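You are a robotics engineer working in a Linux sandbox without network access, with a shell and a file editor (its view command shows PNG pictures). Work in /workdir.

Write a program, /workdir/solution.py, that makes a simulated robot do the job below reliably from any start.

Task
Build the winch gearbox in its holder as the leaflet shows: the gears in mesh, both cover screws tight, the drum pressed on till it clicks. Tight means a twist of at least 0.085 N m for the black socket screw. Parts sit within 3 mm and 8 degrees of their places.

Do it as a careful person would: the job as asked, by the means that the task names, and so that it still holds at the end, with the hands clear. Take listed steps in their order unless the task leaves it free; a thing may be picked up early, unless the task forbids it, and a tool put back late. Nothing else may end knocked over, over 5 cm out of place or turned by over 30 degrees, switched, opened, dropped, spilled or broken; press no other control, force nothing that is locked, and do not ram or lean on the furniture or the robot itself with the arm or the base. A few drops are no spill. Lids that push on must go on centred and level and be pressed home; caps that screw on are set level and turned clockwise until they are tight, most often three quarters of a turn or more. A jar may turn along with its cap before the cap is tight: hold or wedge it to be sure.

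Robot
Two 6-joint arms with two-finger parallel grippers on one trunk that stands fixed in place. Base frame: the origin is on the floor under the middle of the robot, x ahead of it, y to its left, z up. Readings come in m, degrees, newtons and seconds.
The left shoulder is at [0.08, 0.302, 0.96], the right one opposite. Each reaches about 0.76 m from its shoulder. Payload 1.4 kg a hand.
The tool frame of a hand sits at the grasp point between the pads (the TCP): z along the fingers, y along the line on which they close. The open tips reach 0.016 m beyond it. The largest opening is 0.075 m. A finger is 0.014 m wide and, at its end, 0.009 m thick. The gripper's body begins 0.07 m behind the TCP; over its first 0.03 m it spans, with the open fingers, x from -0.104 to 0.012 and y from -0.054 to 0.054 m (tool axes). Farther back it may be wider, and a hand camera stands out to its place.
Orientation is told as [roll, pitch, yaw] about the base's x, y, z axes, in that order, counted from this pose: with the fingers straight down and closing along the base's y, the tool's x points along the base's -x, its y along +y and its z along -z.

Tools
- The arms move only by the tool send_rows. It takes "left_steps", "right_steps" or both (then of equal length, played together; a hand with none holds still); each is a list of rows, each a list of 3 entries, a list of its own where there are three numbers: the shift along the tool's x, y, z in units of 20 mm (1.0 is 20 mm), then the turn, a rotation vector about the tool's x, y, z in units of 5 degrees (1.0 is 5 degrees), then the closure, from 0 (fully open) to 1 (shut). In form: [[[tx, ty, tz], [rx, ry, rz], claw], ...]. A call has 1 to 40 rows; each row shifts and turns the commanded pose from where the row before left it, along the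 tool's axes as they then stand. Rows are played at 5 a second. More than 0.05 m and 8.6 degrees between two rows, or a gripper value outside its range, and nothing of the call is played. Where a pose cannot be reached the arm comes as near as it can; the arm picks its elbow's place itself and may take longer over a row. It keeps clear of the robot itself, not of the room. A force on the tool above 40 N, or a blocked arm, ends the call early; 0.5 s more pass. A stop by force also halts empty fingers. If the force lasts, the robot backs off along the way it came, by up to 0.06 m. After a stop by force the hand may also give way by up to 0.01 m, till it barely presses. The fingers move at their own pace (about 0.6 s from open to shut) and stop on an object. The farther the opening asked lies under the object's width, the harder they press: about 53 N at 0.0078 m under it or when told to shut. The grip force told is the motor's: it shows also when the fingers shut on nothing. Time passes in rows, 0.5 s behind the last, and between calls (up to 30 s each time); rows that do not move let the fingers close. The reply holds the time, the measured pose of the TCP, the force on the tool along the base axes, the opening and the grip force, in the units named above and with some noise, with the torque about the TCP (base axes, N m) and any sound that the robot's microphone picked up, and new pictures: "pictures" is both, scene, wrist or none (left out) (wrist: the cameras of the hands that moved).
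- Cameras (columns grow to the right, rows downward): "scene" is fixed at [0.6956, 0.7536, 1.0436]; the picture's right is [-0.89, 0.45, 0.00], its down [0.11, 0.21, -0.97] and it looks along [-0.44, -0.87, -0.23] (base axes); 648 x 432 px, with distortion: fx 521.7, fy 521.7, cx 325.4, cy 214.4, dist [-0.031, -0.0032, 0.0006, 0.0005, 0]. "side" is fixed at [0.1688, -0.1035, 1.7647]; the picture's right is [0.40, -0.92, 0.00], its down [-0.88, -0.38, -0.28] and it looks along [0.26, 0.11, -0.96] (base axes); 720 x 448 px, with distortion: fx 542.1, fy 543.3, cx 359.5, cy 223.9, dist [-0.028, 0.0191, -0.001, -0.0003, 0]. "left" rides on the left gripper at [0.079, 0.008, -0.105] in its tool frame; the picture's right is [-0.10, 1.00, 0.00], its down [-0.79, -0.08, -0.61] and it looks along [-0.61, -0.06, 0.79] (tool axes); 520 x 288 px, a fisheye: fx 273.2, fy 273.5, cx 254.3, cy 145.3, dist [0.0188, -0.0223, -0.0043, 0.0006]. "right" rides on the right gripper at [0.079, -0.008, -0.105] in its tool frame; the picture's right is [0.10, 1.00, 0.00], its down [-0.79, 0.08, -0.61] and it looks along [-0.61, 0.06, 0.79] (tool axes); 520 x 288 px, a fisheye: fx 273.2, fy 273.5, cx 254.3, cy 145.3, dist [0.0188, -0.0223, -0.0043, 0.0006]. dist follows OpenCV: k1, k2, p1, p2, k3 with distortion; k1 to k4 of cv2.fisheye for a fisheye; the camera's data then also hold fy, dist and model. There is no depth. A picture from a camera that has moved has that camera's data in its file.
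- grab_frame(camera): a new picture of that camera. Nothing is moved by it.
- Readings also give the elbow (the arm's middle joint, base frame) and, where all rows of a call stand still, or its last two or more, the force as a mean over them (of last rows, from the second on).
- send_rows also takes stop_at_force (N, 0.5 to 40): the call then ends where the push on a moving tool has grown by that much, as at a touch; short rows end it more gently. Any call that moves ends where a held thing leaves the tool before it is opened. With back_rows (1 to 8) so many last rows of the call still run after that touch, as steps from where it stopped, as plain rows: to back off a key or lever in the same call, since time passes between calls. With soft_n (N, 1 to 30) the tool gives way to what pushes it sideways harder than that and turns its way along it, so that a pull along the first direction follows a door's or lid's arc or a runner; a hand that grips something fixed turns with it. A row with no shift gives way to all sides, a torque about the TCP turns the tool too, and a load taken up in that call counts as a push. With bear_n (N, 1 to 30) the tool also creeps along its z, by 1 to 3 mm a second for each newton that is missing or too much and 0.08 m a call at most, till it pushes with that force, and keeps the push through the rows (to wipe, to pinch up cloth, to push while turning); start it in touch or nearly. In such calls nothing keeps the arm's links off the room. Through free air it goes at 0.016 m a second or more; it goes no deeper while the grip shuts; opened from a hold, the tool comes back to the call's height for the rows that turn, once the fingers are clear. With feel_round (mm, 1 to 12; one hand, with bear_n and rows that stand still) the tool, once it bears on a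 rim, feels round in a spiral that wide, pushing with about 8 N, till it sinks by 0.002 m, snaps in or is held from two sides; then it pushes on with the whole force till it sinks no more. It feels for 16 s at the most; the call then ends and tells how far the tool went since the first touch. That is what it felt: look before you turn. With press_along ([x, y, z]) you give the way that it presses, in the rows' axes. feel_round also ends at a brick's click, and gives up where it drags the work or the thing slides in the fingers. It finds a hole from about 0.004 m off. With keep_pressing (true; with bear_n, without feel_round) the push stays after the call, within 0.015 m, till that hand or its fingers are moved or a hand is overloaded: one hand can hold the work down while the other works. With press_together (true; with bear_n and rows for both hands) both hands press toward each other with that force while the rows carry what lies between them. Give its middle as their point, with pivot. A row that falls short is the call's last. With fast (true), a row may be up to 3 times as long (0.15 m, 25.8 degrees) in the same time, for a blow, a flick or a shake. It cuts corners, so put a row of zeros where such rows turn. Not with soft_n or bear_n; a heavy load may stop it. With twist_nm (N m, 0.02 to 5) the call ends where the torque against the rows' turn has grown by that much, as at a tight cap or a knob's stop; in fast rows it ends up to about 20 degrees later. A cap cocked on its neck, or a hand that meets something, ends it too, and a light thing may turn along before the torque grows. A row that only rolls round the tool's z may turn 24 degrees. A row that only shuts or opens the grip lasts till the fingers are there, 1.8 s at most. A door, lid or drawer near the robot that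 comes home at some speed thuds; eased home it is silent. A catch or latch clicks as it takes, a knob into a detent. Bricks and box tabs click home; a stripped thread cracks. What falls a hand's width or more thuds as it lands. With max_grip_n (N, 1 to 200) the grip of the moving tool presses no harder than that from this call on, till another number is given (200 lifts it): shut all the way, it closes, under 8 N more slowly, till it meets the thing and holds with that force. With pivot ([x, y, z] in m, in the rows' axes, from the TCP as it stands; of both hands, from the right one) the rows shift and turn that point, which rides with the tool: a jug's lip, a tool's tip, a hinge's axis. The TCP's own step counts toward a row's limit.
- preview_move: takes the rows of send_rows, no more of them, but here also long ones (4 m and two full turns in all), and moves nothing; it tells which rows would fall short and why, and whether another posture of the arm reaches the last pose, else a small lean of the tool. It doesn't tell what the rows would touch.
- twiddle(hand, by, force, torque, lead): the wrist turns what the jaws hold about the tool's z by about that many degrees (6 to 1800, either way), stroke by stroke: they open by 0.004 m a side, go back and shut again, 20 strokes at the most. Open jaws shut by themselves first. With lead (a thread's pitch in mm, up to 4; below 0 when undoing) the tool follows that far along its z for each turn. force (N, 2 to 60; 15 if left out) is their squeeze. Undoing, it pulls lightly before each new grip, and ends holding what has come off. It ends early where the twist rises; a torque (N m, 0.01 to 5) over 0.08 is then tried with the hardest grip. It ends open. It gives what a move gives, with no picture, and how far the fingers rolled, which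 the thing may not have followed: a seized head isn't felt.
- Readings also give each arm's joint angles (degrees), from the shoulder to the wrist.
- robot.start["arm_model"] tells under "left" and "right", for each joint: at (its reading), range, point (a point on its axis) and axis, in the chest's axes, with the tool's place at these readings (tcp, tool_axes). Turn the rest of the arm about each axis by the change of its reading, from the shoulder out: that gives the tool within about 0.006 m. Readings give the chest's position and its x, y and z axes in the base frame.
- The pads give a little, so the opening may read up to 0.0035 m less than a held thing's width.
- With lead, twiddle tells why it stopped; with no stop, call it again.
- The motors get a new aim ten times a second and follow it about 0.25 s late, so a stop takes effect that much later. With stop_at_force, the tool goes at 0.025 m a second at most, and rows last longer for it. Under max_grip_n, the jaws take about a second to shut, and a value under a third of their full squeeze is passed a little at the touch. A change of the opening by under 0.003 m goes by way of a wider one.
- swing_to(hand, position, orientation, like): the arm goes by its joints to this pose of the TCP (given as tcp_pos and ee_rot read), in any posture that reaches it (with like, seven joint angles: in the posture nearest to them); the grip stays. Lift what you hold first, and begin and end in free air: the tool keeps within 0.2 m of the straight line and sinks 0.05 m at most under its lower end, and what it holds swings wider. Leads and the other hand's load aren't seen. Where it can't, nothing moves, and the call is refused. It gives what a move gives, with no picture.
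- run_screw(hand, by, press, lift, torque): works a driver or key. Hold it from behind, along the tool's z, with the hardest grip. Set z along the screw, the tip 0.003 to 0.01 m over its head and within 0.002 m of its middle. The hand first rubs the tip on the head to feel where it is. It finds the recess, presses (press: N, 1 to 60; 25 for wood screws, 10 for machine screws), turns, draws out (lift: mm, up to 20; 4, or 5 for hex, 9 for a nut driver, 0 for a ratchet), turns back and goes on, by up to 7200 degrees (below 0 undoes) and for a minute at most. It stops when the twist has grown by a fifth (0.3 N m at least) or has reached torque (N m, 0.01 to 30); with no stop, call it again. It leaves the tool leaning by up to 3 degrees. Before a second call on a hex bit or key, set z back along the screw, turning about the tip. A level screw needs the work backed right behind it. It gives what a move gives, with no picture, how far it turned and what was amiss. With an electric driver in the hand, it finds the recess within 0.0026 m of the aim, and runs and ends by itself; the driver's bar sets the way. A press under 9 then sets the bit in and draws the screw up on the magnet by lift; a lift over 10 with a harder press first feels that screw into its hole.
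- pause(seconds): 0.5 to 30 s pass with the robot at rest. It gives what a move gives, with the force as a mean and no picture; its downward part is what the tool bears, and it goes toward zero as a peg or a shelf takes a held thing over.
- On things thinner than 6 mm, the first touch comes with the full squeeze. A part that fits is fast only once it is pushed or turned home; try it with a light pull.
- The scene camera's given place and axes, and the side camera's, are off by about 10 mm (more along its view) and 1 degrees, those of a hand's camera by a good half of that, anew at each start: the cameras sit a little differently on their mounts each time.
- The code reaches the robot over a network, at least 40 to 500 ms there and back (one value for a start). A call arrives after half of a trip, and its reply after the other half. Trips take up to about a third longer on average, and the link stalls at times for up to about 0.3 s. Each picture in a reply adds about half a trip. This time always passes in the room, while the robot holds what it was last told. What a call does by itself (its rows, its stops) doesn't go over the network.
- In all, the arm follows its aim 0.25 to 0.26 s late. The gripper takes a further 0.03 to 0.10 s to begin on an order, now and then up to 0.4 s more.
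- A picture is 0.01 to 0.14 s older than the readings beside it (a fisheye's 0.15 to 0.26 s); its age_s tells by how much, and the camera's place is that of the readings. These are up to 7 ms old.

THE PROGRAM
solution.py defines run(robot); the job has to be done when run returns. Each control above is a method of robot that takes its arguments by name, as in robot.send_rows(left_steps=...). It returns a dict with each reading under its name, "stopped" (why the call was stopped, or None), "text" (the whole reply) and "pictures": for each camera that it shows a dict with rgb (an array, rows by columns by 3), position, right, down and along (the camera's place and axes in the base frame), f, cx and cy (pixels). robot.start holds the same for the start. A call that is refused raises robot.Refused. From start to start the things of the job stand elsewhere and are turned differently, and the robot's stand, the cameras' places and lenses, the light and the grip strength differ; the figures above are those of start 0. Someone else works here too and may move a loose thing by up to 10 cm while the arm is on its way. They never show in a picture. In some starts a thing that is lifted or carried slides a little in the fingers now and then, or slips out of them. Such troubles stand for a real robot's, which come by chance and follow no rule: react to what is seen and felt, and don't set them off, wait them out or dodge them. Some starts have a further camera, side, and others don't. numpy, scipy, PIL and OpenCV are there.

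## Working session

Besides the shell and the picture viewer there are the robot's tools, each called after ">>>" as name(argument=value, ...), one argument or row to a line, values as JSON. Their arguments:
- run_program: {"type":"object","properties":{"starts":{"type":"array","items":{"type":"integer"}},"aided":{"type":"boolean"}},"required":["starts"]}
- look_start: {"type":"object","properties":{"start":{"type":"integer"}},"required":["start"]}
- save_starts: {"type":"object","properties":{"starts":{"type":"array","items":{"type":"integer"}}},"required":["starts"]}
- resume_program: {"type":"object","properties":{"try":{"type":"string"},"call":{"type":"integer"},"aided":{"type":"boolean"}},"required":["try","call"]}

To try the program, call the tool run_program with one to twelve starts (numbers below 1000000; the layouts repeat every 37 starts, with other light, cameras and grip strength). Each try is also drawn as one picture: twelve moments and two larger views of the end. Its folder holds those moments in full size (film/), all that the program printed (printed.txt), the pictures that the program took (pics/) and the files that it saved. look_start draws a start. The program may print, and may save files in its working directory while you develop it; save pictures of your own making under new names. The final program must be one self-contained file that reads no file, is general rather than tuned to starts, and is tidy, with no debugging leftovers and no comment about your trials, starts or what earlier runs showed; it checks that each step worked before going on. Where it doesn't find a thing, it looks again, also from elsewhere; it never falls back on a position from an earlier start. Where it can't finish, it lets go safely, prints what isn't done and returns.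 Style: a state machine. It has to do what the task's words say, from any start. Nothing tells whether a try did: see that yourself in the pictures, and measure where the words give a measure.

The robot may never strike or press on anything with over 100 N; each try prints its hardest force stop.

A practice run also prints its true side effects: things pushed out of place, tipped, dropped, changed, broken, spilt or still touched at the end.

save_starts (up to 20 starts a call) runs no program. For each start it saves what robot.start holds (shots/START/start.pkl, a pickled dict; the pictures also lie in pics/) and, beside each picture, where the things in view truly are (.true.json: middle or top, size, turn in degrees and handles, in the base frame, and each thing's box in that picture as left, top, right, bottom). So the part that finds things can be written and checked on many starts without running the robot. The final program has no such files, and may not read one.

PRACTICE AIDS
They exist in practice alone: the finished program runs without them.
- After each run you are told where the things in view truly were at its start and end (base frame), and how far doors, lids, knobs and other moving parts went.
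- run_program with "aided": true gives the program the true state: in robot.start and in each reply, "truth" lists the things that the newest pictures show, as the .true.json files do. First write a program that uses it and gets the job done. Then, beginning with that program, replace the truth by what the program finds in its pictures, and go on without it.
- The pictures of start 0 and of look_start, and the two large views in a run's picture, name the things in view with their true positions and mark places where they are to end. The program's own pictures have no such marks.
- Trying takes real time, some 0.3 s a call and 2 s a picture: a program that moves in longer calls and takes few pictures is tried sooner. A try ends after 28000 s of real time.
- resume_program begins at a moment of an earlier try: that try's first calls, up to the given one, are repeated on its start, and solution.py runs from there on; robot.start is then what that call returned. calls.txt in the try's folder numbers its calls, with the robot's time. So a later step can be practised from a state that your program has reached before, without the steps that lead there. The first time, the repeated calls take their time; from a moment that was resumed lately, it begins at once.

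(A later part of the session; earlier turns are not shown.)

```bash
cd /workdir && cat src/a_geom.py src/b_shot.py
```

```text
"""Builds the winch gearbox in its holder, in the order of the leaflet.

The hand cameras find their own place from the grid of the cutting mat, and
that corrects the arms' readings. Each part is found by its colour, measured
by its edges, carried on a path that is checked against a model of the table
top, put in by sight and touch, and looked at again before the next step.
Lengths are in metres, angles in degrees unless a name says otherwise.
"""
import collections
import copy
import functools
import itertools

import cv2
import numpy as np

MM = 0.001
TABLE = 0.740                       # height of the table top
MAT = TABLE + 0.5 * MM              # height of the cutting mat's face
GRID = 0.020                        # pitch of the lines on the mat
UP = np.array([0.0, 0.0, 1.0])
FINGERS_DOWN = np.diag([-1.0, 1.0, -1.0])
NEXT, LAST = np.array([1, 2, 0]), np.array([2, 0, 1])
HANDS = ('left', 'right')
SIDE = {'left': 1.0, 'right': -1.0}


class Trouble(Exception):
    """A step did not go as it should; the text says what was seen or felt."""


# --------------------------------------------------------------------------
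# Poses
# --------------------------------------------------------------------------

def norm(v):
    return np.sqrt(np.square(v).sum(-1))


def unit(v):
    return v / (norm(v)[..., None] + 1e-12)


def cross(a, b):
    return a.take(NEXT, -1) * b.take(LAST, -1) - a.take(LAST, -1) * b.take(NEXT, -1)


def turn(rotvec):
    return cv2.Rodrigues(np.asarray(rotvec, float))[0]


def rotvec(R):
    return cv2.Rodrigues(R)[0].ravel()


def angle_between(A, B):
    return np.degrees(np.arccos(np.clip((np.trace(A.T @ B) - 1) / 2, -1, 1)))


def wrap(angle, period=360.0):
    return (angle + period / 2) % period - period / 2


def spin(yaw):
    return turn(UP * np.radians(yaw))


def attitude(yaw, tilt, roll=0.0):
    """Tool axes: the fingers lean by tilt toward the heading yaw, and by roll to its left."""
    return spin(yaw) @ turn([np.radians(roll), 0, 0]) @ turn([0, -np.radians(tilt), 0]) @ FINGERS_DOWN


def at(xy, z):
    return np.array([xy[0], xy[1], z], float)


class Pose:
    """A frame: its origin p, and its axes as the columns of R."""

    def __init__(self, p, R=None):
        self.p = np.array(p, float)
        self.R = np.eye(3) if R is None else np.array(R, float)

    def __matmul__(self, other):
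        if isinstance(other, Pose):
            return Pose(self.p + self.R @ other.p, self.R @ other.R)
        return np.asarray(other) @ self.R.T + self.p

    def inv(self):
        return Pose(-self.R.T @ self.p, self.R.T)

    def shifted(self, shift):
        return Pose(self.p + shift, self.R)

    def nudged(self, step):
        """Turned about its origin by step[:3] (radians) and shifted by step[3:]."""
        return Pose(self.p + step[3:], turn(step[:3]) @ self.R)

    def minus(self, other):
        return np.concatenate([rotvec(self.R @ other.R.T), self.p - other.p])

    def toward(self, other, share):
        return self.nudged(other.minus(self) * share)

    @property
    def yaw(self):
        """Heading of a tool frame, told by its closing axis."""
        return np.degrees(np.arctan2(-self.R[0, 1], self.R[1, 1]))

    @property
    def tilt(self):
        return np.degrees(np.arctan2(-self.R[2, 0], -self.R[2, 2]))

    @property
    def roll(self):
        return np.degrees(np.arcsin(self.R[2, 1]))


# --------------------------------------------------------------------------
# Pictures
# --------------------------------------------------------------------------

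def sample(image, uv):
    return cv2.remap(image, uv[..., 0].astype(np.float32), uv[..., 1].astype(np.float32),
                     cv2.INTER_CUBIC, borderMode=cv2.BORDER_REPLICATE)


def disc(radius):
    return cv2.getStructuringElement(cv2.MORPH_ELLIPSE, (2 * radius + 1,) * 2)


def grown(mask, radius):
    change = cv2.dilate if radius > 0 else cv2.erode
    return change(mask.astype(np.uint8), disc(abs(radius))) > 0


def camera_pose(picture):
    u, _, v = np.linalg.svd(np.array([picture['right'], picture['down'], picture['along']]).T)
    return Pose(picture['position'], u @ v)


class Shot:
    """A picture of a hand camera, with its fisheye lens and its place."""

    def __init__(self, picture, pose):
        self.rgb = picture['rgb'].astype(np.float32)
        self.focal = np.array([picture['f'], picture.get('fy', picture['f'])])
        self.centre = np.array([picture['cx'], picture['cy']])
        self.dist = np.array(picture['dist'], float)
        self.pose = pose
        self.tool = None
        self.located = False
        self.hidden = np.zeros(self.rgb.shape[:2], bool)
        self.mat_colour = np.array([62.0, 104.0, 92.0])

    def labels(self):
        mat = mat_mask(self.rgb) & ~self.hidden
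        if mat.sum() > 3000:
            self.mat_colour = np.median(self.rgb[mat], 0)
        return colour_labels(self.rgb, self.mat_colour)

    def coloured(self, names, crop=np.s_[:]):
        return np.array([name in names for name in COLOURS])[self.labels[crop]] & ~self.hidden[crop]

    def bend(self, theta):
        k, t = self.dist, theta * theta
        return 1 + t * (k[0] + t * (k[1] + t * (k[2] + t * k[3])))

    def project(self, points):
        local = (np.asarray(points) - self.pose.p) @ self.pose.R
        r = norm(local[..., :2]) + 1e-12
        theta = np.minimum(np.arctan2(r, local[..., 2]), 1.4)
        return local[..., :2] * (theta * self.bend(theta) / r)[..., None] * self.focal + self.centre

    def rays(self, uv):
        """Directions in the camera's own axes."""
        m = (np.asarray(uv, float) - self.centre) / self.focal
        theta = r = norm(m) + 1e-12
        for _ in range(6):
            theta = r / self.bend(theta)
        return np.concatenate([m * (np.sin(theta) / r)[..., None], np.cos(theta)[..., None]], -1)

    def on_level(self, uv, z):
        d = self.rays(uv) @ self.pose.R.T
        return self.pose.p + d * ((z - self.pose.p[2]) / np.minimum(d[..., 2], -0.02))[..., None]

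    def shows(self, uv, margin=3):
        """Which pixels lie in the picture and not behind the gripper."""
        h, w = self.hidden.shape
        u, v = np.rint(uv[..., 0]).astype(int), np.rint(uv[..., 1]).astype(int)
        inside = (u >= margin) & (u < w - margin) & (v >= margin) & (v < h - margin)
        return inside & ~self.hidden[np.clip(v, 0, h - 1), np.clip(u, 0, w - 1)]

    def paint(self, solids):
        """Mask of convex solids, each given by points on it."""
        mask = np.zeros(self.hidden.shape, np.uint8)
        for points in solids:
            hull = cv2.convexHull(np.rint(self.project(points) * 8).astype(np.int32))
            cv2.fillConvexPoly(mask, hull, 1, shift=3)
        return mask > 0

    def across(self, points, tangents):
        """Pixels of points on edges, and the directions across those edges."""
        uv = self.project(points)
        along = unit(self.project(points + tangents * 1e-4) - uv)
        return uv, np.c_[along[:, 1], -along[:, 0]]

    def edges(self, uv, normals, reach, image=None, sign=0):
        """Offset along each normal to the clearest edge within reach, and its contrast."""
        image = self.rgb if image is None else image
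        t = np.arange(-reach - 1, reach + 1.01, 0.5)
        line = uv[:, None] + normals[:, None] * t[None, :, None]
        aside = np.c_[-normals[:, 1], normals[:, 0]][:, None]
        strip = sum(sample(image, line + aside * a) for a in (-0.8, 0, 0.8)) / 3
        step = (strip[:, 2:] - strip[:, :-2]).reshape(len(uv), len(t) - 2, -1)
        size = norm(step) * (step.sum(2) * np.reshape(sign, (-1, 1)) >= 0)
        i = np.argmax(size[:, 1:-1] * np.exp(-(t[2:-2] / reach) ** 2 / 2), 1) + 1
        a, b, c = (size[np.arange(len(i)), i + k] for k in (-1, 0, 1))
        peak = np.clip((a - c) / np.minimum(a - 2 * b + c, -1e-6), -1, 1) / 4
        return t[1:-1][i] + peak, b * (b >= a) * (b >= c)


def mat_mask(rgb):
    r, g, b = cv2.split(cv2.GaussianBlur(rgb, (0, 0), 1.0) + 2)
    return (g > 1.15 * r) & (g > 0.93 * b) & (g > 30) & (b > 0.55 * g)


# Colours relative to the mat's: log of red over green, log of blue over green, log of the
# brightness; then how much each of these varies.
COLOURS = {
    'mat': (0.03, 0.00, 0.00, 0.08, 0.04, 0.35),
    'table': (0.62, -0.14, 0.40, 0.07, 0.06, 0.35),
    'beech': (0.69, -0.31, 0.25, 0.06, 0.08, 0.45),
    'glass': (0.26, 0.12, 0.12, 0.07, 0.035, 0.20),
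    'white': (0.46, 0.07, 0.55, 0.07, 0.05, 0.50),
    'grey': (0.46, 0.17, -0.25, 0.07, 0.06, 0.25),
    'black': (0.30, 0.12, -1.30, 0.25, 0.15, 0.42),
    'bronze': (0.75, -0.70, -0.10, 0.13, 0.28, 0.60),
    'orange': (1.07, -0.60, 0.00, 0.12, 0.25, 0.50),
    'red': (1.45, 0.07, -0.10, 0.20, 0.10, 0.50),
    'blue': (0.05, 0.80, 0.00, 0.14, 0.15, 0.50),
    'purple': (0.69, 0.66, 0.30, 0.10, 0.17, 0.45),
}


def colour_labels(rgb, mat_colour):
    """For each pixel, the number of the likeliest of COLOURS."""
    r, g, b = cv2.split(np.log((cv2.GaussianBlur(rgb, (0, 0), 0.7) + 3) / np.float32(mat_colour + 3)))
    features = (r - g, b - g, (r + g + b) / 3)
    costs = [sum(((f - c[k]) / c[k + 3]) ** 2 + 2 * np.log(c[k + 3]) for k, f in enumerate(features))
             for c in COLOURS.values()]
    return np.argmin(costs, 0).astype(np.uint8)


def grid_points(shot):
    """Pixels on the mat's lines, and the directions across those lines."""
    on_mat = grown(mat_mask(shot.rgb) & ~shot.hidden, -3)
    on_mat[:3] = on_mat[-3:] = on_mat[:, :3] = on_mat[:, -3:] = False
    light = cv2.GaussianBlur(np.log(shot.rgb @ np.float32([0.4, 0.4, 0.2]) + 8), (0, 0), 1.1)
    gx, gy, xx, yy, xy = (cv2.Sobel(light, cv2.CV_32F, a, b) / (8 if a + b == 1 else 4)
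                          for a, b in ((1, 0), (0, 1), (2, 0), (0, 2), (1, 1)))
    half = np.hypot((xx - yy) / 2, xy)
    sharp, flat = (xx + yy) / 2 - half, (xx + yy) / 2 + half
    angle = np.arctan2(-2 * xy, yy - xx) / 2
    t = -(gx * np.cos(angle) + gy * np.sin(angle)) / np.minimum(sharp, -1e-6)
    du, dv = t * np.cos(angle), t * np.sin(angle)
    ridge = on_mat & (sharp < -0.006) & (abs(du) < 0.55) & (abs(dv) < 0.55) & (abs(flat) < -0.6 * sharp)
    weight = np.where(on_mat & (sharp < 0), sharp * sharp, 0)
    c, s = (cv2.GaussianBlur(weight * f(2 * angle), (0, 0), 1.8)[ridge] for f in (np.cos, np.sin))
    v, u = np.nonzero(ridge)
    angle = np.arctan2(s, c) / 2
    return np.c_[u + du[ridge], v + dv[ridge]], np.c_[np.cos(angle), np.sin(angle)]


def locate_on_grid(shot, sigma):
    """The camera's pose that puts the mat's lines on multiples of GRID, and its covariance.

    sigma is how far off shot.pose may be (three radians, three metres). The fit starts on a
    patch and grows from there. None if the lines do not agree on a pose.
    """
    uv, normals = grid_points(shot)
    prior = shot.pose
    spots = shot.on_level(uv, MAT)
    run = unit(shot.on_level(uv + normals[:, ::-1] * [-1, 1], MAT) - spots)
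    keep = (norm(spots - prior.p) < 0.4) & (unit(spots - prior.p)[:, 2] < -0.3) & (abs(run).max(1) > 0.93)
    if keep.sum() < 120:
        return None
    uv, normals, spots, run = uv[keep], normals[keep], spots[keep], run[keep]
    rays, axis = shot.rays(uv), (abs(run[:, 0]) > abs(run[:, 1])).astype(int)
    rows = np.arange(len(uv))
    pixel = abs((shot.on_level(uv + normals, MAT) - spots)[rows, axis]) + 1e-5
    stiffness = np.diag(1 / np.square(sigma))

    seeds = spots[::max(1, len(spots) // 60)]
    patches = norm(spots[None] - seeds[:, None]) < 0.035
    waves = np.array([(patches & (axis == k)) @ np.exp(2j * np.pi * spots[:, k] / GRID) for k in (0, 1)])
    merit = abs(waves).min(0)
    best = None
    for _ in range(5):
        seed = np.argmax(merit)
        merit[norm(seeds - seeds[seed]) < 0.04] *= 0.3
        pose = prior.shifted(at(-np.angle(waves[:, seed]) * GRID / 2 / np.pi, 0))
        away = norm(spots - seeds[seed])
        for radius in (35, 35, 45, 55, 70, 85, 100, 130, 170, 220, 500, 999, 999, 999, 999):
            d = rays @ pose.R.T
            arm = d * ((MAT - pose.p[2]) / d[:, 2])[:, None]
            miss = wrap((pose.p + arm)[rows, axis], GRID) / pixel
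            slope = np.eye(3)[axis] - np.outer(d[rows, axis] / d[:, 2], UP)
            J = np.c_[cross(arm, slope), slope] / pixel[:, None]
            scale = 0.7 if radius == 999 else np.maximum(2 * MM / pixel, 0.7)
            weight = (away < radius * MM) / (1 + (miss / scale) ** 2) ** 2
            H = (J.T * weight) @ J + stiffness
            pose = pose.nudged(-np.linalg.solve(H, J.T @ (weight * miss) + stiffness @ pose.minus(prior)))
        share = np.mean(abs(miss) < 0.7)
        if best is None or share > best[0]:
            best = share, pose, np.linalg.inv(H)
        if share > 0.8:
            break
    share, pose, covariance = best
    if share < 0.6:
        return None
    return pose.shifted(at(-np.round((pose.p - prior.p) / GRID) * GRID, 0)), covariance


# --------------------------------------------------------------------------
# The gripper's shape, in the tool frame
# --------------------------------------------------------------------------

OPENING = 0.075
TIP = 12.5 * MM                     # how far the fingertips reach beyond the TCP
BACK = 7 * MM                       # the fingers' face toward the camera
FINGER_Z = np.array([12.5, 4.5, -3.5, -11.5, -19.5, -33.5, -48.5, -59, -72]) * MM
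FINGER_THICK = np.array([2.06, 3.47, 4.92, 6.23, 9.05, 15.0, 21.2, 26, 27]) * MM
FINGER_FRONT = np.array([[7, -0.7, 12.5], [-3.5, -0.66, 12.5], [-13.85, -0.48, 2.5], [-22.5, -0.12, -7.5],
                         [-31.4, 0.54, -17.5], [-40.8, 1.2, -27.5], [-68, 2, -47], [-104, 3, -57],
                         [-104, 3, -72]]) * MM


def finger_outline(width):
    """Points and tangents on the outline of both open fingers, as their camera sees it."""
    def outer(z):
        return np.c_[np.full(len(z), BACK), np.interp(-z, -FINGER_Z, FINGER_THICK), z]

    def front(s):
        return np.array([np.interp(s, range(len(FINGER_FRONT)), c) for c in FINGER_FRONT.T]).T

    z, s = np.linspace(11, -48, 30) * MM, np.linspace(0.2, 5, 25)
    points = np.r_[outer(z), front(s), [[BACK, 0.7 * MM, TIP]] * 3] + [0, width / 2, 0]
    tangents = unit(np.r_[outer(z - MM) - outer(z + MM), front(s - 0.05) - front(s + 0.05), [[0, 1, 0]] * 3])
    return np.r_[points, points * [1, -1, 1]], np.r_[tangents, -tangents * [1, -1, 1]]


def finger_sections(width):
    """The four corners of each finger at each height of FINGER_Z."""
    front = np.interp(-FINGER_Z, -FINGER_FRONT[1:, 2], FINGER_FRONT[1:, 0])
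    one = np.array([[[x, width / 2 + y, z] for x in (BACK, f) for y in (-0.6 * MM, t)]
                    for z, t, f in zip(FINGER_Z, FINGER_THICK, front)])
    return one, one * [1, -1, 1]


def gripper_mask(shot, tool, width):
    solids = [tool @ finger[k:k + 2].reshape(-1, 3)
              for finger in finger_sections(width) for k in range(len(FINGER_Z) - 1)]
    solids += [tool @ np.array([[x, y + dy, z] for x in (0.012, -0.104) for dy in (0, 0.02)
                                for z in (-0.064, -0.09)]) for y in np.arange(-0.07, 0.06, 0.02)]
    return grown(shot.paint(solids), 2)


def camera_on_tool(pictures, nominal, width):
    """Where the camera truly sits on the tool, from the fingers' outline in its pictures."""
    points, tangents = finger_outline(width)
    shots = [Shot(picture, nominal) for picture in pictures]
    view = shots[0]
    light = np.mean([cv2.GaussianBlur(np.log(s.rgb.max(2) + 10), (0, 0), 2) for s in shots], 0)

    def contrast(shift):
        view.pose = nominal.shifted(shift)
        uv, normals = view.across(points, tangents)
        outside, inside = sample(light, np.stack([uv + 3 * normals, uv - 3 * normals]))
        return np.clip(outside - inside, -0.4, 0.4).sum()

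    steps = np.arange(-12, 13) * 2 * MM
    shifts = np.stack(np.meshgrid(steps, steps[4:-4], steps), -1).reshape(-1, 3)
    pose = nominal.shifted(max(shifts[norm(shifts) < 0.028], key=contrast))
    stiffness = np.diag(1 / np.square([0.007] * 3 + [0.008] * 3))
    for reach in (6, 4, 3, 2, 2, 2):
        view.pose = pose
        uv, normals = view.across(points, tangents)
        J = np.zeros((len(uv), 6))
        for k in range(6):
            view.pose = pose.nudged(np.eye(6)[k] * 1e-5)
            J[:, k] = ((view.project(points) - uv) * normals).sum(1) / 1e-5
        H, g = stiffness.copy(), -stiffness @ pose.minus(nominal)
        for shot in shots:
            offset, strength = shot.edges(uv, normals, reach, sign=1)
            weight = np.clip(strength / 20, 0, 1) ** 2 / (1 + (offset * 4 / reach) ** 2) * 8 / len(shots)
            H += (J.T * weight) @ J
            g += J.T @ (weight * offset)
        pose = pose.nudged(np.linalg.solve(H, g))
    return pose
```

```bash
cd /workdir && cat src/c_arm.py src/e_relief.py
```

```text
# --------------------------------------------------------------------------
# The arms
# --------------------------------------------------------------------------

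UPPER_ARM, FOREARM, WRIST_LINK = 0.264, 0.2522, 0.074
WRIST_IN_TOOL = np.array([-0.044, 0.0, -0.1663])
ELBOW_CRANK = 13.76
PLAY = 0.009                                # radians: more than the play of the first joint
# The robot keeps these balls on its hand (tool frame, and radius) clear of its trunk's front top edge (x and z).
HAND_BALLS = np.array([[x, y * side, z, radius] for side in (-1, 1) for x, y, z, radius in (
    (-1, 26, 2, 26), (-31, 34, 1, 13), (-3, 36, -35, 26), (74, 0, -142, 46))]) * MM
BEAM_CORNER = np.array([0.148, 0.850])
SQUARES = np.array([[i, j, 0] for i in range(-2, 3) for j in range(-2, 3)]) * GRID


def arm_base(hand):
    return np.array([0.06, 0.3 * SIDE[hand], 0.96])


def posture(hand, pose):
    """Points on the six joint axes, those axes, and how far the pose is within reach.

    The last is a length: the least of what is left of the arm's stretch, of the room before
    the trunk and of the joints' ranges, with a degree counted as two millimetres.
    """
    base, wrist, fingers = arm_base(hand), pose @ WRIST_IN_TOOL, pose.R[:, 2]
    out = unit(at(wrist - base, 0))
    pitch = np.array([-out[1], out[0], 0.0])
    link = unit(fingers - pitch * (fingers @ pitch))
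    shoulder, knuckle = base + 0.02 * out, wrist - WRIST_LINK * link
    span = norm(knuckle - shoulder)
    reach = np.clip(span, 0.05, UPPER_ARM + FOREARM - 1e-5)
    upper = (np.arctan2((knuckle - shoulder) @ out, knuckle[2] - shoulder[2])
             - np.arccos((UPPER_ARM ** 2 + reach ** 2 - FOREARM ** 2) / (2 * UPPER_ARM * reach)))
    bend = np.arccos((reach ** 2 - UPPER_ARM ** 2 - FOREARM ** 2) / (2 * UPPER_ARM * FOREARM))
    elbow = shoulder + UPPER_ARM * (np.sin(upper) * out + np.cos(upper) * UP)
    swivel = cross(pitch, link)
    elbow_angle = np.degrees(bend) + ELBOW_CRANK
    wrist_angle = wrap(np.degrees(np.arctan2(link @ out, link[2]) - upper) - elbow_angle)
    roll_angle = np.degrees(np.arccos(np.clip(swivel @ pose.R[:, 0], -1, 1)))
    across = -SIDE[hand] * np.degrees(np.arctan2(out[1], out[0]))
    beam = norm(np.maximum((pose @ HAND_BALLS[:, :3])[:, ::2] - BEAM_CORNER, 0)) - HAND_BALLS[:, 3]
    spare = min(UPPER_ARM + FOREARM - span, beam.min(),
                2 * MM * min(170 - elbow_angle, 87 - abs(wrist_angle), 118 - roll_angle, 66 - across))
    return (np.array([base, shoulder, elbow, knuckle, wrist, wrist]),
            np.array([UP, pitch, pitch, pitch, swivel, fingers]), spare)


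class Correction:
    """Maps the pose that an arm reads to its true pose over the mat; learnt from pictures.

    Its terms are six joint offsets, the sag of four joints under their load, and a small
    turn and shift of the tool and a shift of the base.
    """
    MEAN = np.r_[np.zeros(6), np.radians([0.02, 0.15, 0.5, 0.4]), np.zeros(9)]
    SIGMA = np.r_[np.radians([0.5, 0.5, 0.8, 1.6, 1.5, 1.5, 0.03, 0.12, 0.2, 0.3, 0.35, 0.35, 0.35]),
                  np.array([1.5, 1.5, 1.5, 20, 20, 2]) * MM]
    MASSES = np.array([1.0, 1.0, 0.45, 0.4, 0.7])
    SCATTER = np.diag(np.square(np.r_[np.radians([0.28] * 3), [1.0 * MM] * 3]))

    def __init__(self, hand):
        self.hand = hand
        self.terms = self.MEAN.copy()
        self.covariance = np.diag(self.SIGMA ** 2)
        self.looks = []             # the latest readings, each with the pose that was seen at it
        self.rests = []             # and with what the terms leave unexplained of that

    def model(self, read):
        """The true pose by the terms alone, and how it changes with them."""
        points, axes, _ = posture(self.hand, read)
        centres = np.array([(points[1] + points[2]) / 2, (points[2] + points[3]) / 2,
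                            0.3 * points[3] + 0.7 * points[4], points[4], read @ np.array([-0.04, 0, -0.1])])
        moments = (cross(UP, axes[1:5, None]) * (centres - points[1:5, None])).sum(2)
        loads = -9.81 * np.triu(moments) @ self.MASSES
        angles = self.terms[:6] + np.r_[0, self.terms[6:10] * loads, 0]
        pose = read @ Pose(self.terms[13:16], turn(self.terms[10:13]))
        for point, axis, angle in zip(points[::-1], axes[::-1], angles[::-1]):
            R = turn(axis * angle)
            pose = Pose(point - R @ point, R) @ pose
        joints = np.r_[axes.T, cross(axes, pose.p - points).T]
        tool = np.kron(np.eye(2), pose.R)
        return pose.shifted(self.terms[16:]), np.c_[joints, joints[:, 1:5] * loads, tool, np.eye(6)[:, 3:]]

    def true(self, read):
        rest = np.zeros(6)
        for where, miss in self.rests:
            away = norm(read.p - where.p) + angle_between(read.R, where.R) * 2 * MM
            rest += (miss - rest) * np.exp(-(away / 0.06) ** 2)
        return self.model(read)[0].nudged(rest)

    def read(self, true, rounds=4):
        """The reading at which the tool truly has this pose."""
        pose = true
        for _ in range(rounds):
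            pose = pose.nudged(true.minus(self.true(pose)))
        return pose

    def doubt(self, read):
        J = self.model(read)[1]
        return J @ self.covariance @ J.T + self.SCATTER

    def learn(self, read, seen, covariance):
        """Takes in a pose that is known but for whole squares of the grid; None if it can't be."""
        pose, J = self.model(read)
        spread = J @ self.covariance @ J.T + self.SCATTER + covariance
        expected = self.true(read)
        misses = np.array([seen.shifted(shift).minus(expected) for shift in SQUARES])
        surprises = (misses * np.linalg.solve(spread, misses.T).T).sum(1)
        if surprises.min() > 70:
            return None
        seen = seen.shifted(SQUARES[surprises.argmin()])
        miss = seen.minus(pose)
        gain = self.covariance @ J.T @ np.linalg.inv(spread * max(1, miss @ np.linalg.solve(spread, miss) / 15))
        self.terms = self.terms + gain @ miss
        self.covariance = self.covariance - gain @ J @ self.covariance
        self.looks = self.looks[-2:] + [(read, seen)]
        self.rests = [(where, pose.minus(self.model(where)[0])) for where, pose in self.looks]
        return seen

    def shift_base(self, shift):
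        self.terms[16:] += shift
        self.looks = []


class Arm:
    """One arm with its gripper and camera. All poses given to it and by it are true poses."""

    def __init__(self, robot, hand):
        self.robot, self.hand = robot, hand
        self.correction = Correction(hand)
        self.reply = robot.start
        self.aim = self.reading()
        self.claw = 0.0
        self.nominal = self.reading().inv() @ camera_pose(robot.start['pictures'][hand])
        self.mount = None
        self.barred = []            # poses that have proved to be of no use
        self.clicked = False        # whether a catch has been heard since this was last cleared

    def value(self, name):
        return self.reply[f'{self.hand}_{name}']

    def reading(self):
        about_x, about_y, about_z = (turn(v) for v in np.diag(np.radians(self.value('ee_rot'))))
        return Pose(self.value('tcp_pos'), about_z @ about_y @ about_x @ FINGERS_DOWN)

    @property
    def pose(self):
        return self.correction.true(self.reading())

    @property
    def width(self):
        return self.value('gripper_width')

    @property
    def force(self):
        return np.array(self.reply.get(f'{self.hand}_mean force', self.value('wrist_force')))

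    def spare(self, pose, rise=0.0):
        """How far a pose is within reach, and the one so much above it."""
        read = self.correction.read(pose, 1)
        return min(posture(self.hand, read.shifted(UP * z))[2] for z in {0.0, rise})

    def beside(self, pose):
        """A pose from which the way to this one takes up the first joint's play, always to the same side."""
        return pose.shifted(cross(pose.p - arm_base(self.hand), UP) * PLAY)

    def rows(self, start, goal, step, swing=8.0):
        """Rows that lead straight from one commanded pose to another."""
        local = start.inv() @ goal
        twist = rotvec(local.R)
        count = int(np.ceil(max(norm(local.p) / step, np.degrees(norm(twist)) / swing, 1e-6)))
        return [[(turn(-twist * k / count) @ local.p / count / 0.02).tolist(),
                 (np.degrees(twist) / count / 5).tolist(), self.claw] for k in range(count)]

    def still(self, count):
        return [[[0, 0, 0], [0, 0, 0], self.claw]] * count

    def send(self, rows, aim, **options):
        """Plays rows, and tells why they were stopped. aim is where they leave the command."""
        for k in range(0, len(rows), 40):
            self.reply = self.robot.send_rows(**{f'{self.hand}_steps': rows[k:k + 40]}, **options)
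            self.clicked |= any(sound in str(self.reply.get('heard')) for sound in ('snap', 'click'))
            if self.reply['stopped'] or 'out of reach' in self.reply['text']:
                aim = self.reading()
                break
        self.aim = aim
        if 'left the tool' in (self.reply['stopped'] or ''):
            raise Trouble('the part has slipped out of the fingers')
        return self.reply['stopped']

    def path(self, poses, step, swing=8.0):
        """Rows through these poses, and the commanded pose at their end."""
        rows, aim = [], self.aim
        for pose in poses:
            goal = self.correction.read(pose)
            rows += self.rows(aim, goal, step, swing)
            aim = goal
        return rows, aim

    def can_pass(self, poses):
        """Whether the robot says that the arm would get through these poses."""
        rows, _ = self.path(poses[::-(1 + len(poses) // 40)][::-1], 1.0, 180)
        return 'fall short' not in self.robot.preview_move(**{f'{self.hand}_steps': rows})['text']

    def move(self, *poses, step=0.03, learn=0.0, opening=None, **options):
        """Goes through the poses on straight lines, with the fingers set first; why it was stopped, if it was.

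        The joints' friction leaves the hand off its command. What it leaves after a way down
        repeats itself, and the share learn of it is taken out of the ways that follow.
        """
        if opening is not None:
            self.claw = 1 - opening / OPENING
        rows, aim = self.path(poses, step)
        stopped = self.send(self.still(2 * (opening is not None)) + rows, aim, **options)
        now = self.reading()
        self.aim = self.aim.toward(now, 0.8 if norm(self.aim.p - now.p) > 4.5 * MM else learn)
        return stopped

    def touch(self, depth, force):
        """Goes slowly straight down, by depth at the most; whether the hand met something."""
        start = self.aim
        goal = self.shifted_aim(-UP * depth)
        stopped = self.send(self.rows(start, goal, 1.5 * MM), goal, stop_at_force=force)
        if stopped:
            now = self.reading()
            self.aim = start.toward(goal, (start.p[2] - now.p[2]) / (start.p[2] - goal.p[2])).toward(now, 0.3)
        return bool(stopped)

    def shifted_aim(self, way):
        now = self.reading()
        return self.aim.nudged(self.correction.read(self.correction.true(now).shifted(way)).minus(now))

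    def shift(self, way, step=2 * MM, settle=0, **options):
        """Goes on by this way from where the command stands."""
        aim = self.shifted_aim(way)
        return self.send(self.rows(self.aim, aim, step) + self.still(settle), aim, **options)

    def twist(self, angle, torque):
        """Turns the tool slowly about its own z, by angle at the most; whether it met this torque."""
        count = int(np.ceil(angle / 2))
        rows = [[[0, 0, 0], [0, 0, angle / count / 5], self.claw]] * count
        return 'torque' in (self.send(rows, self.aim @ Pose([0, 0, 0], spin(angle)), twist_nm=torque) or '')

    def wiggle(self, point, yaws, sink=0.0, **options):
        """Turns through these angles about the upright line through a point, sinking at the start."""
        now = self.reading()
        true = self.correction.true(now)
        rows, aim = [], self.aim
        for count, yaw in enumerate(yaws, 1):
            pose = Pose(point + spin(yaw) @ (true.p - point) - UP * sink * min(1, count / 3), spin(yaw) @ true.R)
            goal = self.aim.nudged(self.correction.read(pose).minus(now))
            rows += self.rows(aim, goal, 0.01)
            aim = goal
        return self.send(rows, aim, **options)

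    def set_opening(self, width, **options):
        self.claw = float(np.clip(1 - width / OPENING, 0, 1))
        return self.send(self.still(2), self.aim, **options)

    def snap(self):
        """A picture with the pose that the arm reads. Pictures are late, so the arm rests for a row first."""
        self.send(self.still(1), self.aim, pictures='wrist')
        return dict(self.reply['pictures'][self.hand], read=self.reading())

    def look(self, picture=None):
        """A picture with the camera's true pose. What it tells is learnt by the correction."""
        picture = picture or self.snap()
        read = picture['read']
        tool = self.correction.true(read)
        shot = Shot(picture, tool @ self.mount)
        shot.hidden = gripper_mask(shot, tool, self.width) | trunk_mask(shot)
        lever = np.eye(6)
        lever[3:, :3] = cross(np.eye(3), shot.pose.p - tool.p).T
        doubt = lever @ self.correction.doubt(read) @ lever.T
        found = locate_on_grid(shot, 2.5 * np.sqrt(np.diag(doubt)))
        back = np.linalg.inv(lever)
        seen = found and self.correction.learn(read, found[0] @ self.mount.inv(), back @ found[1] @ back.T)
        shot.located = seen is not None
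        shot.tool = seen or tool
        shot.pose = shot.tool @ self.mount
        return shot


# --------------------------------------------------------------------------
# Room for the gripper
# --------------------------------------------------------------------------

# What each finger touches with: boxes of (lower end, upper end, front, thickness), tool frame.
FINGER_BOXES = np.array([[15.8, 4.3, -6.5, 9.3], [4.3, -11.2, -33, 10.3], [-11.2, -13.4, -33, 16],
                         [-13.4, -33, -54, 18.3], [-33, -47, -83, 24], [-47, -70, -104, 27]]) * MM
HEEL = np.array([7.5, 0, 15.8]) * MM        # the fingertips' corner toward the camera
TOE = np.array([-6.5, 0, 15.8]) * MM        # and the one away from it
BODY_BOXES = np.array([[[-104, -54, -100], [12, 54, -70]], [[-80, -36, -200], [-8, 36, -100]],
                       [[0, -14, -135], [80, 14, -112]], [[68, -24, -142], [95, 24, -100]],
                       [[95, -24, -142], [110, 24, -112]]]) * MM


def box_skin(low, high, step):
    """Points on the faces of a box."""
    counts = np.ceil((np.array(high) - low) / step).astype(int) + 1
    index = np.indices(counts).reshape(3, -1).T
    index = index[((index == 0) | (index == counts - 1)).any(1)]
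    return low + index * (np.array(high) - low) / (counts - 1)


@functools.lru_cache(maxsize=None)
def gripper_skin(width):
    """Points on the gripper at this opening."""
    half = width / 2
    finger = [box_skin([front, half, top], [HEEL[0], half + thick, end], 4 * MM if end > -0.02 else 7 * MM)
              for end, top, front, thick in FINGER_BOXES]
    finger = np.concatenate(finger)
    return np.concatenate([finger, finger * [1, -1, 1]] + [box_skin(*b, 9 * MM) for b in BODY_BOXES])


@functools.lru_cache(maxsize=None)
def headroom(width):
    """The room that each point of gripper_skin is to keep under it."""
    return np.interp(-gripper_skin(width)[:, 2], np.array([-5, -4, 30, 70]) * MM, np.array([0, 1.5, 3, 8]) * MM)


def tips_at(point, R):
    """The tool's pose with the fingertips' lowest corner level with point, and their pads over it."""
    tilt = Pose(point, R).tilt
    corner, ahead = (HEEL, 1) if tilt > -1 else (TOE, -1)
    return Pose(point + cross(UP, R[:, 1]) * ahead * np.interp(abs(tilt), (0, 20, 45), (6.5, 4, 0.5)) * MM - R @ corner, R)


class Relief:
    """The height of everything on the table, in cells of a millimetre."""
    CORNER, SIZE = np.array([0.0, -0.55]), (900, 1150)
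    MARGINS = (1, 2, 3, 5, 8, 12)

    def __init__(self, ground, solids):
        """ground is a coarser map of heights in millimetres; solids are sets of points."""
        heights = cv2.resize(ground, self.SIZE[::-1], interpolation=cv2.INTER_NEAREST)
        layer = np.zeros_like(heights)
        for points in sorted(solids, key=lambda points: points[:, 2].max()):
            cells = np.rint((points[:, :2] - self.CORNER)[:, ::-1] / MM * 8).astype(np.int32)
            cv2.fillConvexPoly(layer, cv2.convexHull(cells), round((points[:, 2].max() - TABLE) / MM), shift=3)
        self.layers = {m: cv2.dilate(np.maximum(heights, layer), disc(m)) for m in self.MARGINS}
        self.caution = 1.0          # the share of the gripper's headroom that is kept

    def daring(self):
        relief = copy.copy(self)
        relief.caution = 0.15
        return relief

    def under(self, points, margin):
        cells = np.rint((points[..., :2] - self.CORNER) / MM).astype(int)
        rows, columns = (np.clip(cells[..., k], 0, self.SIZE[k] - 1) for k in (0, 1))
        return TABLE + self.layers[margin][rows, columns] * MM

    def room(self, pose, *widths):
        """Millimetres that the gripper has to its sides at this pose, at each opening; 0 if none."""
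        points = pose @ np.concatenate([gripper_skin(w) for w in widths])
        points[:, 2] -= self.caution * np.concatenate([headroom(w) for w in widths])
        room = 0
        for margin in self.MARGINS:
            if (points[:, 2] < self.under(points, margin)).any():
                break
            room = margin
        return room

    def lift(self, points):
        """How far the points have to rise to pass over everything."""
        return (self.under(points, self.MARGINS[-1]) - points[..., 2]).max()

    def seen(self, eye, points):
        """To which of the points the eye has a clear line."""
        way = np.arange(6, 135, 3)[:, None, None] * MM
        lines = points + unit(eye - points) * way
        return (lines[..., 2] > self.under(lines, 1) - MM).all(0)
```

```bash
cd /workdir && cat src/d_shapes.py; cat dev/t_plan.py; cat dev/t_find.py; cat /tmp/c12.py; cat ex/e25.py; cat ex/e23.py
```

```text
# --------------------------------------------------------------------------
# The shapes of the parts, and fitting them to pictures
# --------------------------------------------------------------------------

CORNERS = np.array([[-1, -1], [-1, 1], [1, 1], [1, -1]])


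def ring(radius, z, count=24, centre=(0.0, 0.0)):
    """Points and tangents on a level circle."""
    a = np.arange(count) * 2 * np.pi / count
    return (at(centre, z) + radius * np.c_[np.cos(a), np.sin(a), 0 * a], np.c_[-np.sin(a), np.cos(a), 0 * a])


def line(a, b, count=8):
    """Points and tangents on a straight edge, without its ends."""
    a, b = np.array(a, float), np.array(b, float)
    return a + (b - a) * np.linspace(0.1, 0.9, count)[:, None], np.tile(unit(b - a), (count, 1))


def box(half, low, high, centre=(0.0, 0.0)):
    """The corners of an upright box."""
    return np.array([at(centre + corner * half, z) for corner in CORNERS for z in (low, high)])


def joined(edges):
    return np.concatenate([e[0] for e in edges]), np.concatenate([e[1] for e in edges])


class Round:
    """A part that is round about its upright axis, given in millimetres from its foot.

    steps are its cylinders (radius, bottom, top); teeth reach beyond those named in toothed.
    """

    def __init__(self, steps, bore=0.0, toothed=()):
        self.steps = np.array(steps, float) * MM
        self.bore = bore * MM
        self.outer = self.steps.copy()
        self.outer[list(toothed), 0] += 1.5 * MM
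        self.smooth = np.delete(self.steps, list(toothed), 0)
        self.height = self.steps[-1, 2]
        self.radius = self.outer[:, 0].max()

    def outline(self, eye):
        """The edges seen from eye, all in the part's own frame."""
        edges = [ring(self.bore, self.height)] if self.bore else []
        for r, low, high in self.smooth:
            edges += [ring(r, z, 24 if r < 0.012 else 48) for z in (low, high)]
            for side in (-1, 1):
                a = np.arctan2(eye[1], eye[0]) + side * np.arccos(r / max(r, norm(eye[:2])))
                flank = r * np.array([np.cos(a), np.sin(a)])
                edges.append(line(at(flank, low), at(flank, high), 1 + int((high - low) / (1.2 * MM))))
        points, tangents = joined(edges)
        d = eye - points + 1e-9
        seen = np.ones(len(points), bool)
        for r, low, high in self.steps:
            t0, t1 = np.sort([(z - points[:, 2]) / d[:, 2] for z in (low + 0.05 * MM, high - 0.05 * MM)], 0)
            t0 = np.maximum(t0, 0)
            t = np.clip(-(points * d)[:, :2].sum(1) / (norm(d[:, :2]) ** 2 + 1e-12), t0, t1)
            seen &= (t1 <= t0) | (norm((points + t[:, None] * d)[:, :2]) > r - 0.05 * MM)
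        return points[seen], tangents[seen]

    def solids(self):
        """Points on each of its cylinders."""
        return [np.r_[ring(r, low)[0], ring(r, high)[0]] for r, low, high in self.outer]

    def skin(self):
        return np.concatenate(self.solids() + [np.zeros((1, 3))])


# The case, in a frame on the table under its middle; its length runs along y.
CASE_HALF = np.array([27, 66]) * MM
FLOOR, POST_TOP = 16 * MM, 42 * MM
POST_HALF, POST_SPAN = 14 * MM, np.array([51, 65]) * MM
IN, MID, OUT = 38 * MM, 8 * MM, -22 * MM
SHAFT_TOPS = {IN: 50.5 * MM, MID: 50.5 * MM, OUT: 65.5 * MM}
SCREW_HOLES = (58 * MM, -58 * MM)
CASE_SOLIDS = [box(CASE_HALF, 4 * MM, FLOOR)] + [
    box((POST_HALF, np.ptp(POST_SPAN) / 2), FLOOR, POST_TOP, (0, s * POST_SPAN.mean())) for s in (-1, 1)]
HOLDER = [box(np.array(half) * MM, 0, top * MM, np.array(centre) * side * MM) for side in (-1, 1)
          for half, top, centre in (((3, 72), 12, (29, 0)), ((32, 3), 12, (0, 69)), ((32, 7), 6, (0, 78)))]
HOLDER_HALF = np.array([37, 87]) * MM

# The block with the shafts and the key, and the cover's rest, in frames of the same kind.
BLOCK_HALF, BLOCK_TOP, HOLE_FLOOR = np.array([26, 104]) * MM, 24 * MM, 8 * MM
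BLOCK_HOLES, KEY_HOLE = np.array([85, 51, 17, -17, -51]) * MM, -85 * MM
BLOCK = box(BLOCK_HALF, 0, BLOCK_TOP)
KEY_STEM = box((5 * MM, 5 * MM), 0, 80 * MM, (0, KEY_HOLE))
KEY_HANDLE = box((34 * MM, 8 * MM), 78 * MM, 94 * MM, (0, KEY_HOLE))
REST_TOP = 10 * MM
REST_BARS = [box((32 * MM, 5 * MM), 0, REST_TOP, (0, y)) for y in (-43 * MM, 43 * MM)]

# The robot's own trunk, in the base frame.
TRUNK = box((0.073, 0.46), TABLE, 0.868, (0.073, 0))


def trunk_mask(shot):
    front, _, top = TRUNK.max(0)
    rows, columns = shot.hidden.shape
    pixels = np.dstack(np.meshgrid(np.arange(2, columns, 4), np.arange(2, rows, 4)))
    ahead = shot.on_level(pixels, min(top, shot.pose.p[2] - MM))[..., 0]
    return cv2.resize(ahead, (columns, rows)) < front + 0.016


class Cover:
    """The clear plate, in a frame under its middle with the case's axes."""
    height = 6 * MM
    radius = norm(CASE_HALF)

    def outline(self, eye):
        edges = [ring(3.3 * MM, self.height, 12, (0, y)) for y in (IN, MID, OUT) + SCREW_HOLES]
        for a, b in zip(CORNERS * CASE_HALF, np.roll(CORNERS, 1, 0) * CASE_HALF):
            facing = (eye[:2] - a) @ (a + b) > 0
            edges.append(line(at(a, self.height * (not facing)), at(b, self.height * (not facing)),
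                              int(norm(a - b) / (2.5 * MM))))
        return joined(edges)

    def solids(self):
        return [box(CASE_HALF, 0, self.height)]

    def skin(self):
        return np.array([at(CASE_HALF * (x, y), 0) for x in np.linspace(-1, 1, 5) for y in np.linspace(-1, 1, 11)])


SHAPES = {
    'bush': Round([(5.7, 0, 8), (8.4, 8, 13.5)], bore=3.1),
    'short shaft': Round([(3, 0, 43)]),
    'long shaft': Round([(3, 0, 58)]),
    'spacer': Round([(5.5, 0, 9)], bore=3.2),
    'orange gear': Round([(22.5, 0, 9), (7.5, 9, 18)], bore=3.1, toothed=(0, 1)),
    'pinion': Round([(7.5, 0, 9), (5.4, 9, 18)], bore=3.0, toothed=(0,)),
    'blue gear': Round([(22.5, 0, 9)], bore=3.1, toothed=(0,)),
    'cover': Cover(),
    'screw': Round([(2.8, 0, 10), (4.8, 10, 16)]),
    'drum': Round([(15, 0, 2), (8.5, 2, 20), (15, 20, 22)]),
}
SHAFTS = ('short shaft', 'long shaft')
REVERSIBLE = SHAFTS + ('spacer',)

# The angles from upright at which each part can come to rest on a level face.
LEANS = {kind: (0,) for kind in SHAPES} | {
    'bush': (0, 71, 180), 'short shaft': (90,), 'long shaft': (90,), 'spacer': (0, 90),
    'pinion': (0, 90, 180), 'screw': (0, 75, 180), 'drum': (0, 90)}
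TIPPING = {'bush': 25, 'screw': 10}         # beyond this lean, the top-heavy ones may fall over


def case_outline(eye):
    w = CASE_HALF[0]
    edges = [ring(6 * MM, FLOOR, centre=(0, y)) for y in (IN, MID, OUT)]
    edges += [ring(2.75 * MM, POST_TOP, 16, (0, y)) for y in SCREW_HOLES]
    for s in (-1, 1):
        edges.append(line([s * w, -0.05, FLOOR], [s * w, 0.05, FLOOR], 30))
        for y in POST_SPAN * s:
            edges.append(line([-POST_HALF, y, POST_TOP], [POST_HALF, y, POST_TOP], 12))
        for x in (-POST_HALF, POST_HALF):
            edges.append(line([x, s * POST_SPAN[0], POST_TOP], [x, s * POST_SPAN[1], POST_TOP]))
    return joined(edges)


def block_outline(eye):
    corners = [at(corner * BLOCK_HALF, BLOCK_TOP) for corner in CORNERS]
    edges = [line(a, b, int(norm(a - b) / (4 * MM))) for a, b in zip(corners, np.roll(corners, 1, 0))]
    return joined(edges + [ring(3.3 * MM, BLOCK_TOP, 12, (0, y)) for y in BLOCK_HOLES])


def above(shape, level):
    """The outline of a shape without what lies under a level of its own frame."""
    def outline(eye):
        points, tangents = shape.outline(eye)
        return points[points[:, 2] >= level], tangents[points[:, 2] >= level]
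    return outline


def freedom(turns=(0, 0, 0), shifts=(0, 0, 0), axes=np.eye(3)):
    """Covariance of a pose that may be off by these degrees and millimetres along the axes."""
    B = np.kron(np.eye(2), axes)
    return B @ np.diag(np.square(np.r_[np.radians(turns), np.array(shifts) * MM] + 1e-6)) @ B.T


def align(shot, outline, pose, covariance, search=0):
    """The pose that lays an outline on the picture's edges, and the share of it found there.

    With search, the best of the shifts up to that many sigmas is taken as the start.
    """
    def edges_at(pose):
        points, tangents = outline(pose.inv() @ shot.pose.p)
        points = pose @ points
        uv, normals = shot.across(points, tangents @ pose.R.T)
        seen = shot.shows(uv)
        points, uv, normals = points[seen], uv[seen], normals[seen]
        slope = np.array([((shot.project(points + d * 1e-5) - uv) * normals).sum(1) for d in np.eye(3)]).T / 1e-5
        return uv, normals, np.c_[cross(points - pose.p, slope), slope]

    prior, stiffness = pose, np.linalg.inv(covariance)
    uv, normals, J = edges_at(pose)
    if len(uv) < 12:
        return pose, 0.0
    if search:
        pose = pose.shifted(best_shift(shot, pose, outline, covariance[3:, 3:] * search ** 2))
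    for reach in (3, 2, 1.5, 1.5):
        uv, normals, J = edges_at(pose)
        if len(uv) < 12:
            return pose, 0.0
        offset, contrast = shot.edges(uv, normals, reach)
        weight = 4 * np.clip(contrast / 12, 0, 1) ** 2 / (1 + (offset * 3 / reach) ** 2) ** 2
        H = (J.T * weight) @ J + stiffness
        pose = pose.nudged(np.linalg.solve(H, J.T @ (weight * offset) - stiffness @ pose.minus(prior)))
    return pose, float(np.mean((abs(offset) < 0.7) * np.clip(contrast / 10, 0, 1)))


def best_shift(shot, pose, outline, spread):
    """The shift within the ellipsoid spread at which the outline meets the most contrast."""
    points, tangents = outline(pose.inv() @ shot.pose.p)
    points = pose @ points
    normals = shot.across(points, tangents @ pose.R.T)[1]
    sizes, axes = np.linalg.eigh(spread)
    pixel = norm(pose.p - shot.pose.p) / shot.focal[0]
    counts = np.minimum(np.ceil(np.sqrt(sizes[1:]) / pixel / 1.2), 14).astype(int)
    grid = np.stack(np.meshgrid(*(np.linspace(-1, 1, 2 * n + 1) for n in counts)), -1).reshape(-1, 2)
    grid = grid[norm(grid) <= 1]
    shifts = (grid * np.sqrt(sizes[1:])) @ axes[:, 1:].T
    uv = shot.project(points + shifts[:, None])
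    contrast = norm(sample(shot.rgb, uv + normals) - sample(shot.rgb, uv - normals))
    merit = (np.sqrt(np.minimum(contrast, 60)) * shot.shows(uv)).mean(1)
    return shifts[np.argmax(merit * (1 - 0.1 * norm(grid) ** 2))]
exec(open('/workdir/dev/truthbench.py').read())
import time
for s in map(int,sys.argv[1:]):
    B,T=full_bench(s); A=fake_arms(s); t0=time.time(); o=''
    for step in [q for q in LEAFLET if q.work=='fit']:
        for _ in range(2):
            th=B.of_kind(step.kind); p=best(plan_fitting(A,B,t,step) for t in th) or best(plan_staging(A,B,t,step) for t in th)
            if not p: o+=f' NONE({step.kind} {np.round(th[0].pose.p[:2],2)})'; B.loose.remove(th[0]); B.fitted.append(Thing(step.kind,B.case@Pose([0,step.place,step.seat]))); break
            if p.step:
                o+=f' {step.kind[:2]}{p.arm.hand[0].upper()}{p.angles[1]}'+'n'*int(p.opening-GRIPS[step.kind].width<.01); B.loose.remove(p.thing); B.fitted.append(Thing(step.kind,p.goal)); break
            o+=f' [{p.arm.hand[0].upper()}{p.angles}]'; p.thing.pose=p.goal
    print(s,np.round(B.case.p[:2],2),f'{time.time()-t0:.0f}s',o,flush=True)
# t_find.py RUN[:n,n] : re-runs find_again on the recorded searches
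import sys,time,os; sys.path.insert(0,'/workdir/dev')
from ds import *
import lib
ims=[]
if os.environ.get('V'):
    _es=edge_share
    def es(views,t):
        e=_es(views,t); print('    ',mm(t.middle),round(t.pose.yaw),round(t.lean),len(views),round(match(views,t),2),round(e,2)); return e
    lib.edge_share=es
for a in sys.argv[1:]:
    run,_,ns=a.partition(':'); S=load(run); D=pickle.load(open(f'/workdir/v/ds_{run}.pkl','rb')); Q=lambda p: p and Pose(*p)
    for f in D['finds']:
        if ns and str(f['n']) not in ns.split(','): continue
        B=Bench(); B.loose,B.fitted=([Thing(k,Q(p)) for k,p in f[n]] for n in ('loose','fitted'))
        B.case,B.block,B.rest=Q(f['case']),Q(f['block']),Q(f['rest']); B.ground,B.mat,B.bare=f['ground'],f['mat'],f['bare']; B.table=grown(grown(B.bare,25),-25)&(B.ground==0)
        V=[s for s in S if s.n in f['ns']] if 'ns' in f else [s for s in S if s.n<=f['n']][-f['count']:]
        th=Thing(f['kind'],Q(f['was'])); st=V[-1].step; seat=Q(f['seat']) if 'seat' in f else st and norm((B.seat_of(st).p-th.pose.p)[:2])<.02 and B.seat_of(st) or None
        t0=time.time(); ok=B.find_again(V,th,seat)
        T=[(norm(np.array(t['centre'])-V[0].shift-th.middle),t) for v in V for t in v.truth or [] if NAMES[th.kind] in t['name']]; T=T and min(T,key=lambda t:t[0])
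        print(run,f['n'],len(V),th.kind,ok,'seat'*bool(seat),mm(th.middle),round(th.pose.yaw),round(th.lean),'| true',T and (mm(np.array(T[1]['centre'])-V[0].shift),T[1]['yaw'],T[1]['tilt']),f'{time.time()-t0:.1f}s')
        for v in V:
            c=v.project(th.middle); ims.append(overlay(v,[(th.pose@th.shape.outline(th.pose.inv()@v.pose.p)[0][::2],(255,255,0))],3,(c[0]-45,c[1]-45,c[0]+45,c[1]+45)))
sv('/workdir/v/a.png',tile(ims,6))
import sys,time; sys.path.insert(0,'/workdir/dev')
from ds import *
B,A,S=load_bench('041_start12_277'); step=LEAFLET[10]
cov=B.of_kind('cover')[0]; rel=B.relief([cov])
print([mm(s[:2]) for s in free_spots(B,cov,rel)])
for p in itertools.islice(plans_aside(A,B,cov),10):
    there=Thing('cover',p.goal).rested(); f=plan_fitting(A,B.with_moved(cov,there),there,step)
    print(p.arm.hand,p.angles,mm(p.goal.p),round(p.goal.yaw),f)
for arm in A:
  for yaw in (-90,90):
    for tilt in (-4,0,4,8,12,15):
        p=Plan(arm,cov,(yaw,tilt),.068); g=B.seat_of(step).shifted(UP*.0007)@p.held().inv(); within=B.relief([cov])
        print(arm.hand,yaw,tilt,round(g.yaw),round(swivel(arm,g)),mm(arm.spare(g,.0385)),within.room(g,.054,.061))
print(B.case.yaw)
# dev only: drops parts on purpose (opens the fingers), to test the recovery
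CAP[0] = 2100
_INJ = {}
_send_plain = Arm.send
def _inject(self, rows, aim, **k):
    if not _INJ:
        r = np.random.default_rng(int(abs(sum(self.robot.start['left_tcp_pos']) * 1e7 + sum(self.robot.start['right_ee_rot']) * 1e5)))
        steps = [r.integers(0, 3)] * (r.random() < .6) + [r.integers(3, 6)] * (r.random() < .6) + list(r.choice([6, 7, 8, 9, 11, 12, 16], 2, replace=False))
        _INJ.update(plan={int(s): int(r.integers(5, 46)) for s in steps}); L('## INJECT PLAN', _INJ['plan'])
    n = len(LEAFLET) - len(JOB.todo); left = _INJ['plan'].get(n)
    if left is None or not JOB.held or k or not JOB.plan.step or sys._getframe(1).f_code.co_name == 'snap': return _send_plain(self, rows, aim, **k)
    if left >= len(rows): _INJ['plan'][n] -= len(rows); return _send_plain(self, rows, aim, **k)
    del _INJ['plan'][n]; loose = 1 - (self.width + .008) / OPENING
    rows = (rows + self.still(4))[:left + 4]; rows = rows[:left] + [[a, b, loose] for a, b, _ in rows[left:]]
    _send_plain(self, rows, aim); self.aim = self.reading()
    _send_plain(self, [[[0, 0, 0], [0, 0, 0], loose]] * 3, self.aim); self.reply = dict(self.reply, **{self.hand + '_gripper_width': 0.0})
    L('## DROP', JOB.thing.kind, mm(JOB.part.p), 'rel', mm(JOB.bench.case.inv() @ JOB.part.p), 'w', mm(self.width))
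    raise Trouble('dropped on purpose')
Arm.send = _inject
_done = Job.done
def _d(self):
    T = REC.truth or []; c = [t for t in T if 'gearbox case' in t['name']]
    for t in T if c else ():
        d = np.array(t['centre']) - c[0]['centre']
        if abs(d[0]) < .03 and abs(d[1]) < .07 and t['tilt'] > 20 and any(w in t['name'] for w in ('bush', 'shaft')):
            L('## BROKEN', t['name'], mm(d), t['tilt']); raise ValueError('broken')
    return _done(self)
Job.done = _d
CAP[0] = 2000
_done = Job.done
def _d(self):
    T = REC.truth or []; c = [t for t in T if 'gearbox case' in t['name']]
    for t in T if c else ():
        d = np.array(t['centre']) - c[0]['centre']
        if abs(d[0]) < .03 and abs(d[1]) < .07 and t['tilt'] > 20 and any(w in t['name'] for w in ('bush', 'shaft')):
            L('## BROKEN', t['name'], mm(d), t['tilt']); raise ValueError('broken')
    return _done(self)
Job.done = _d
```

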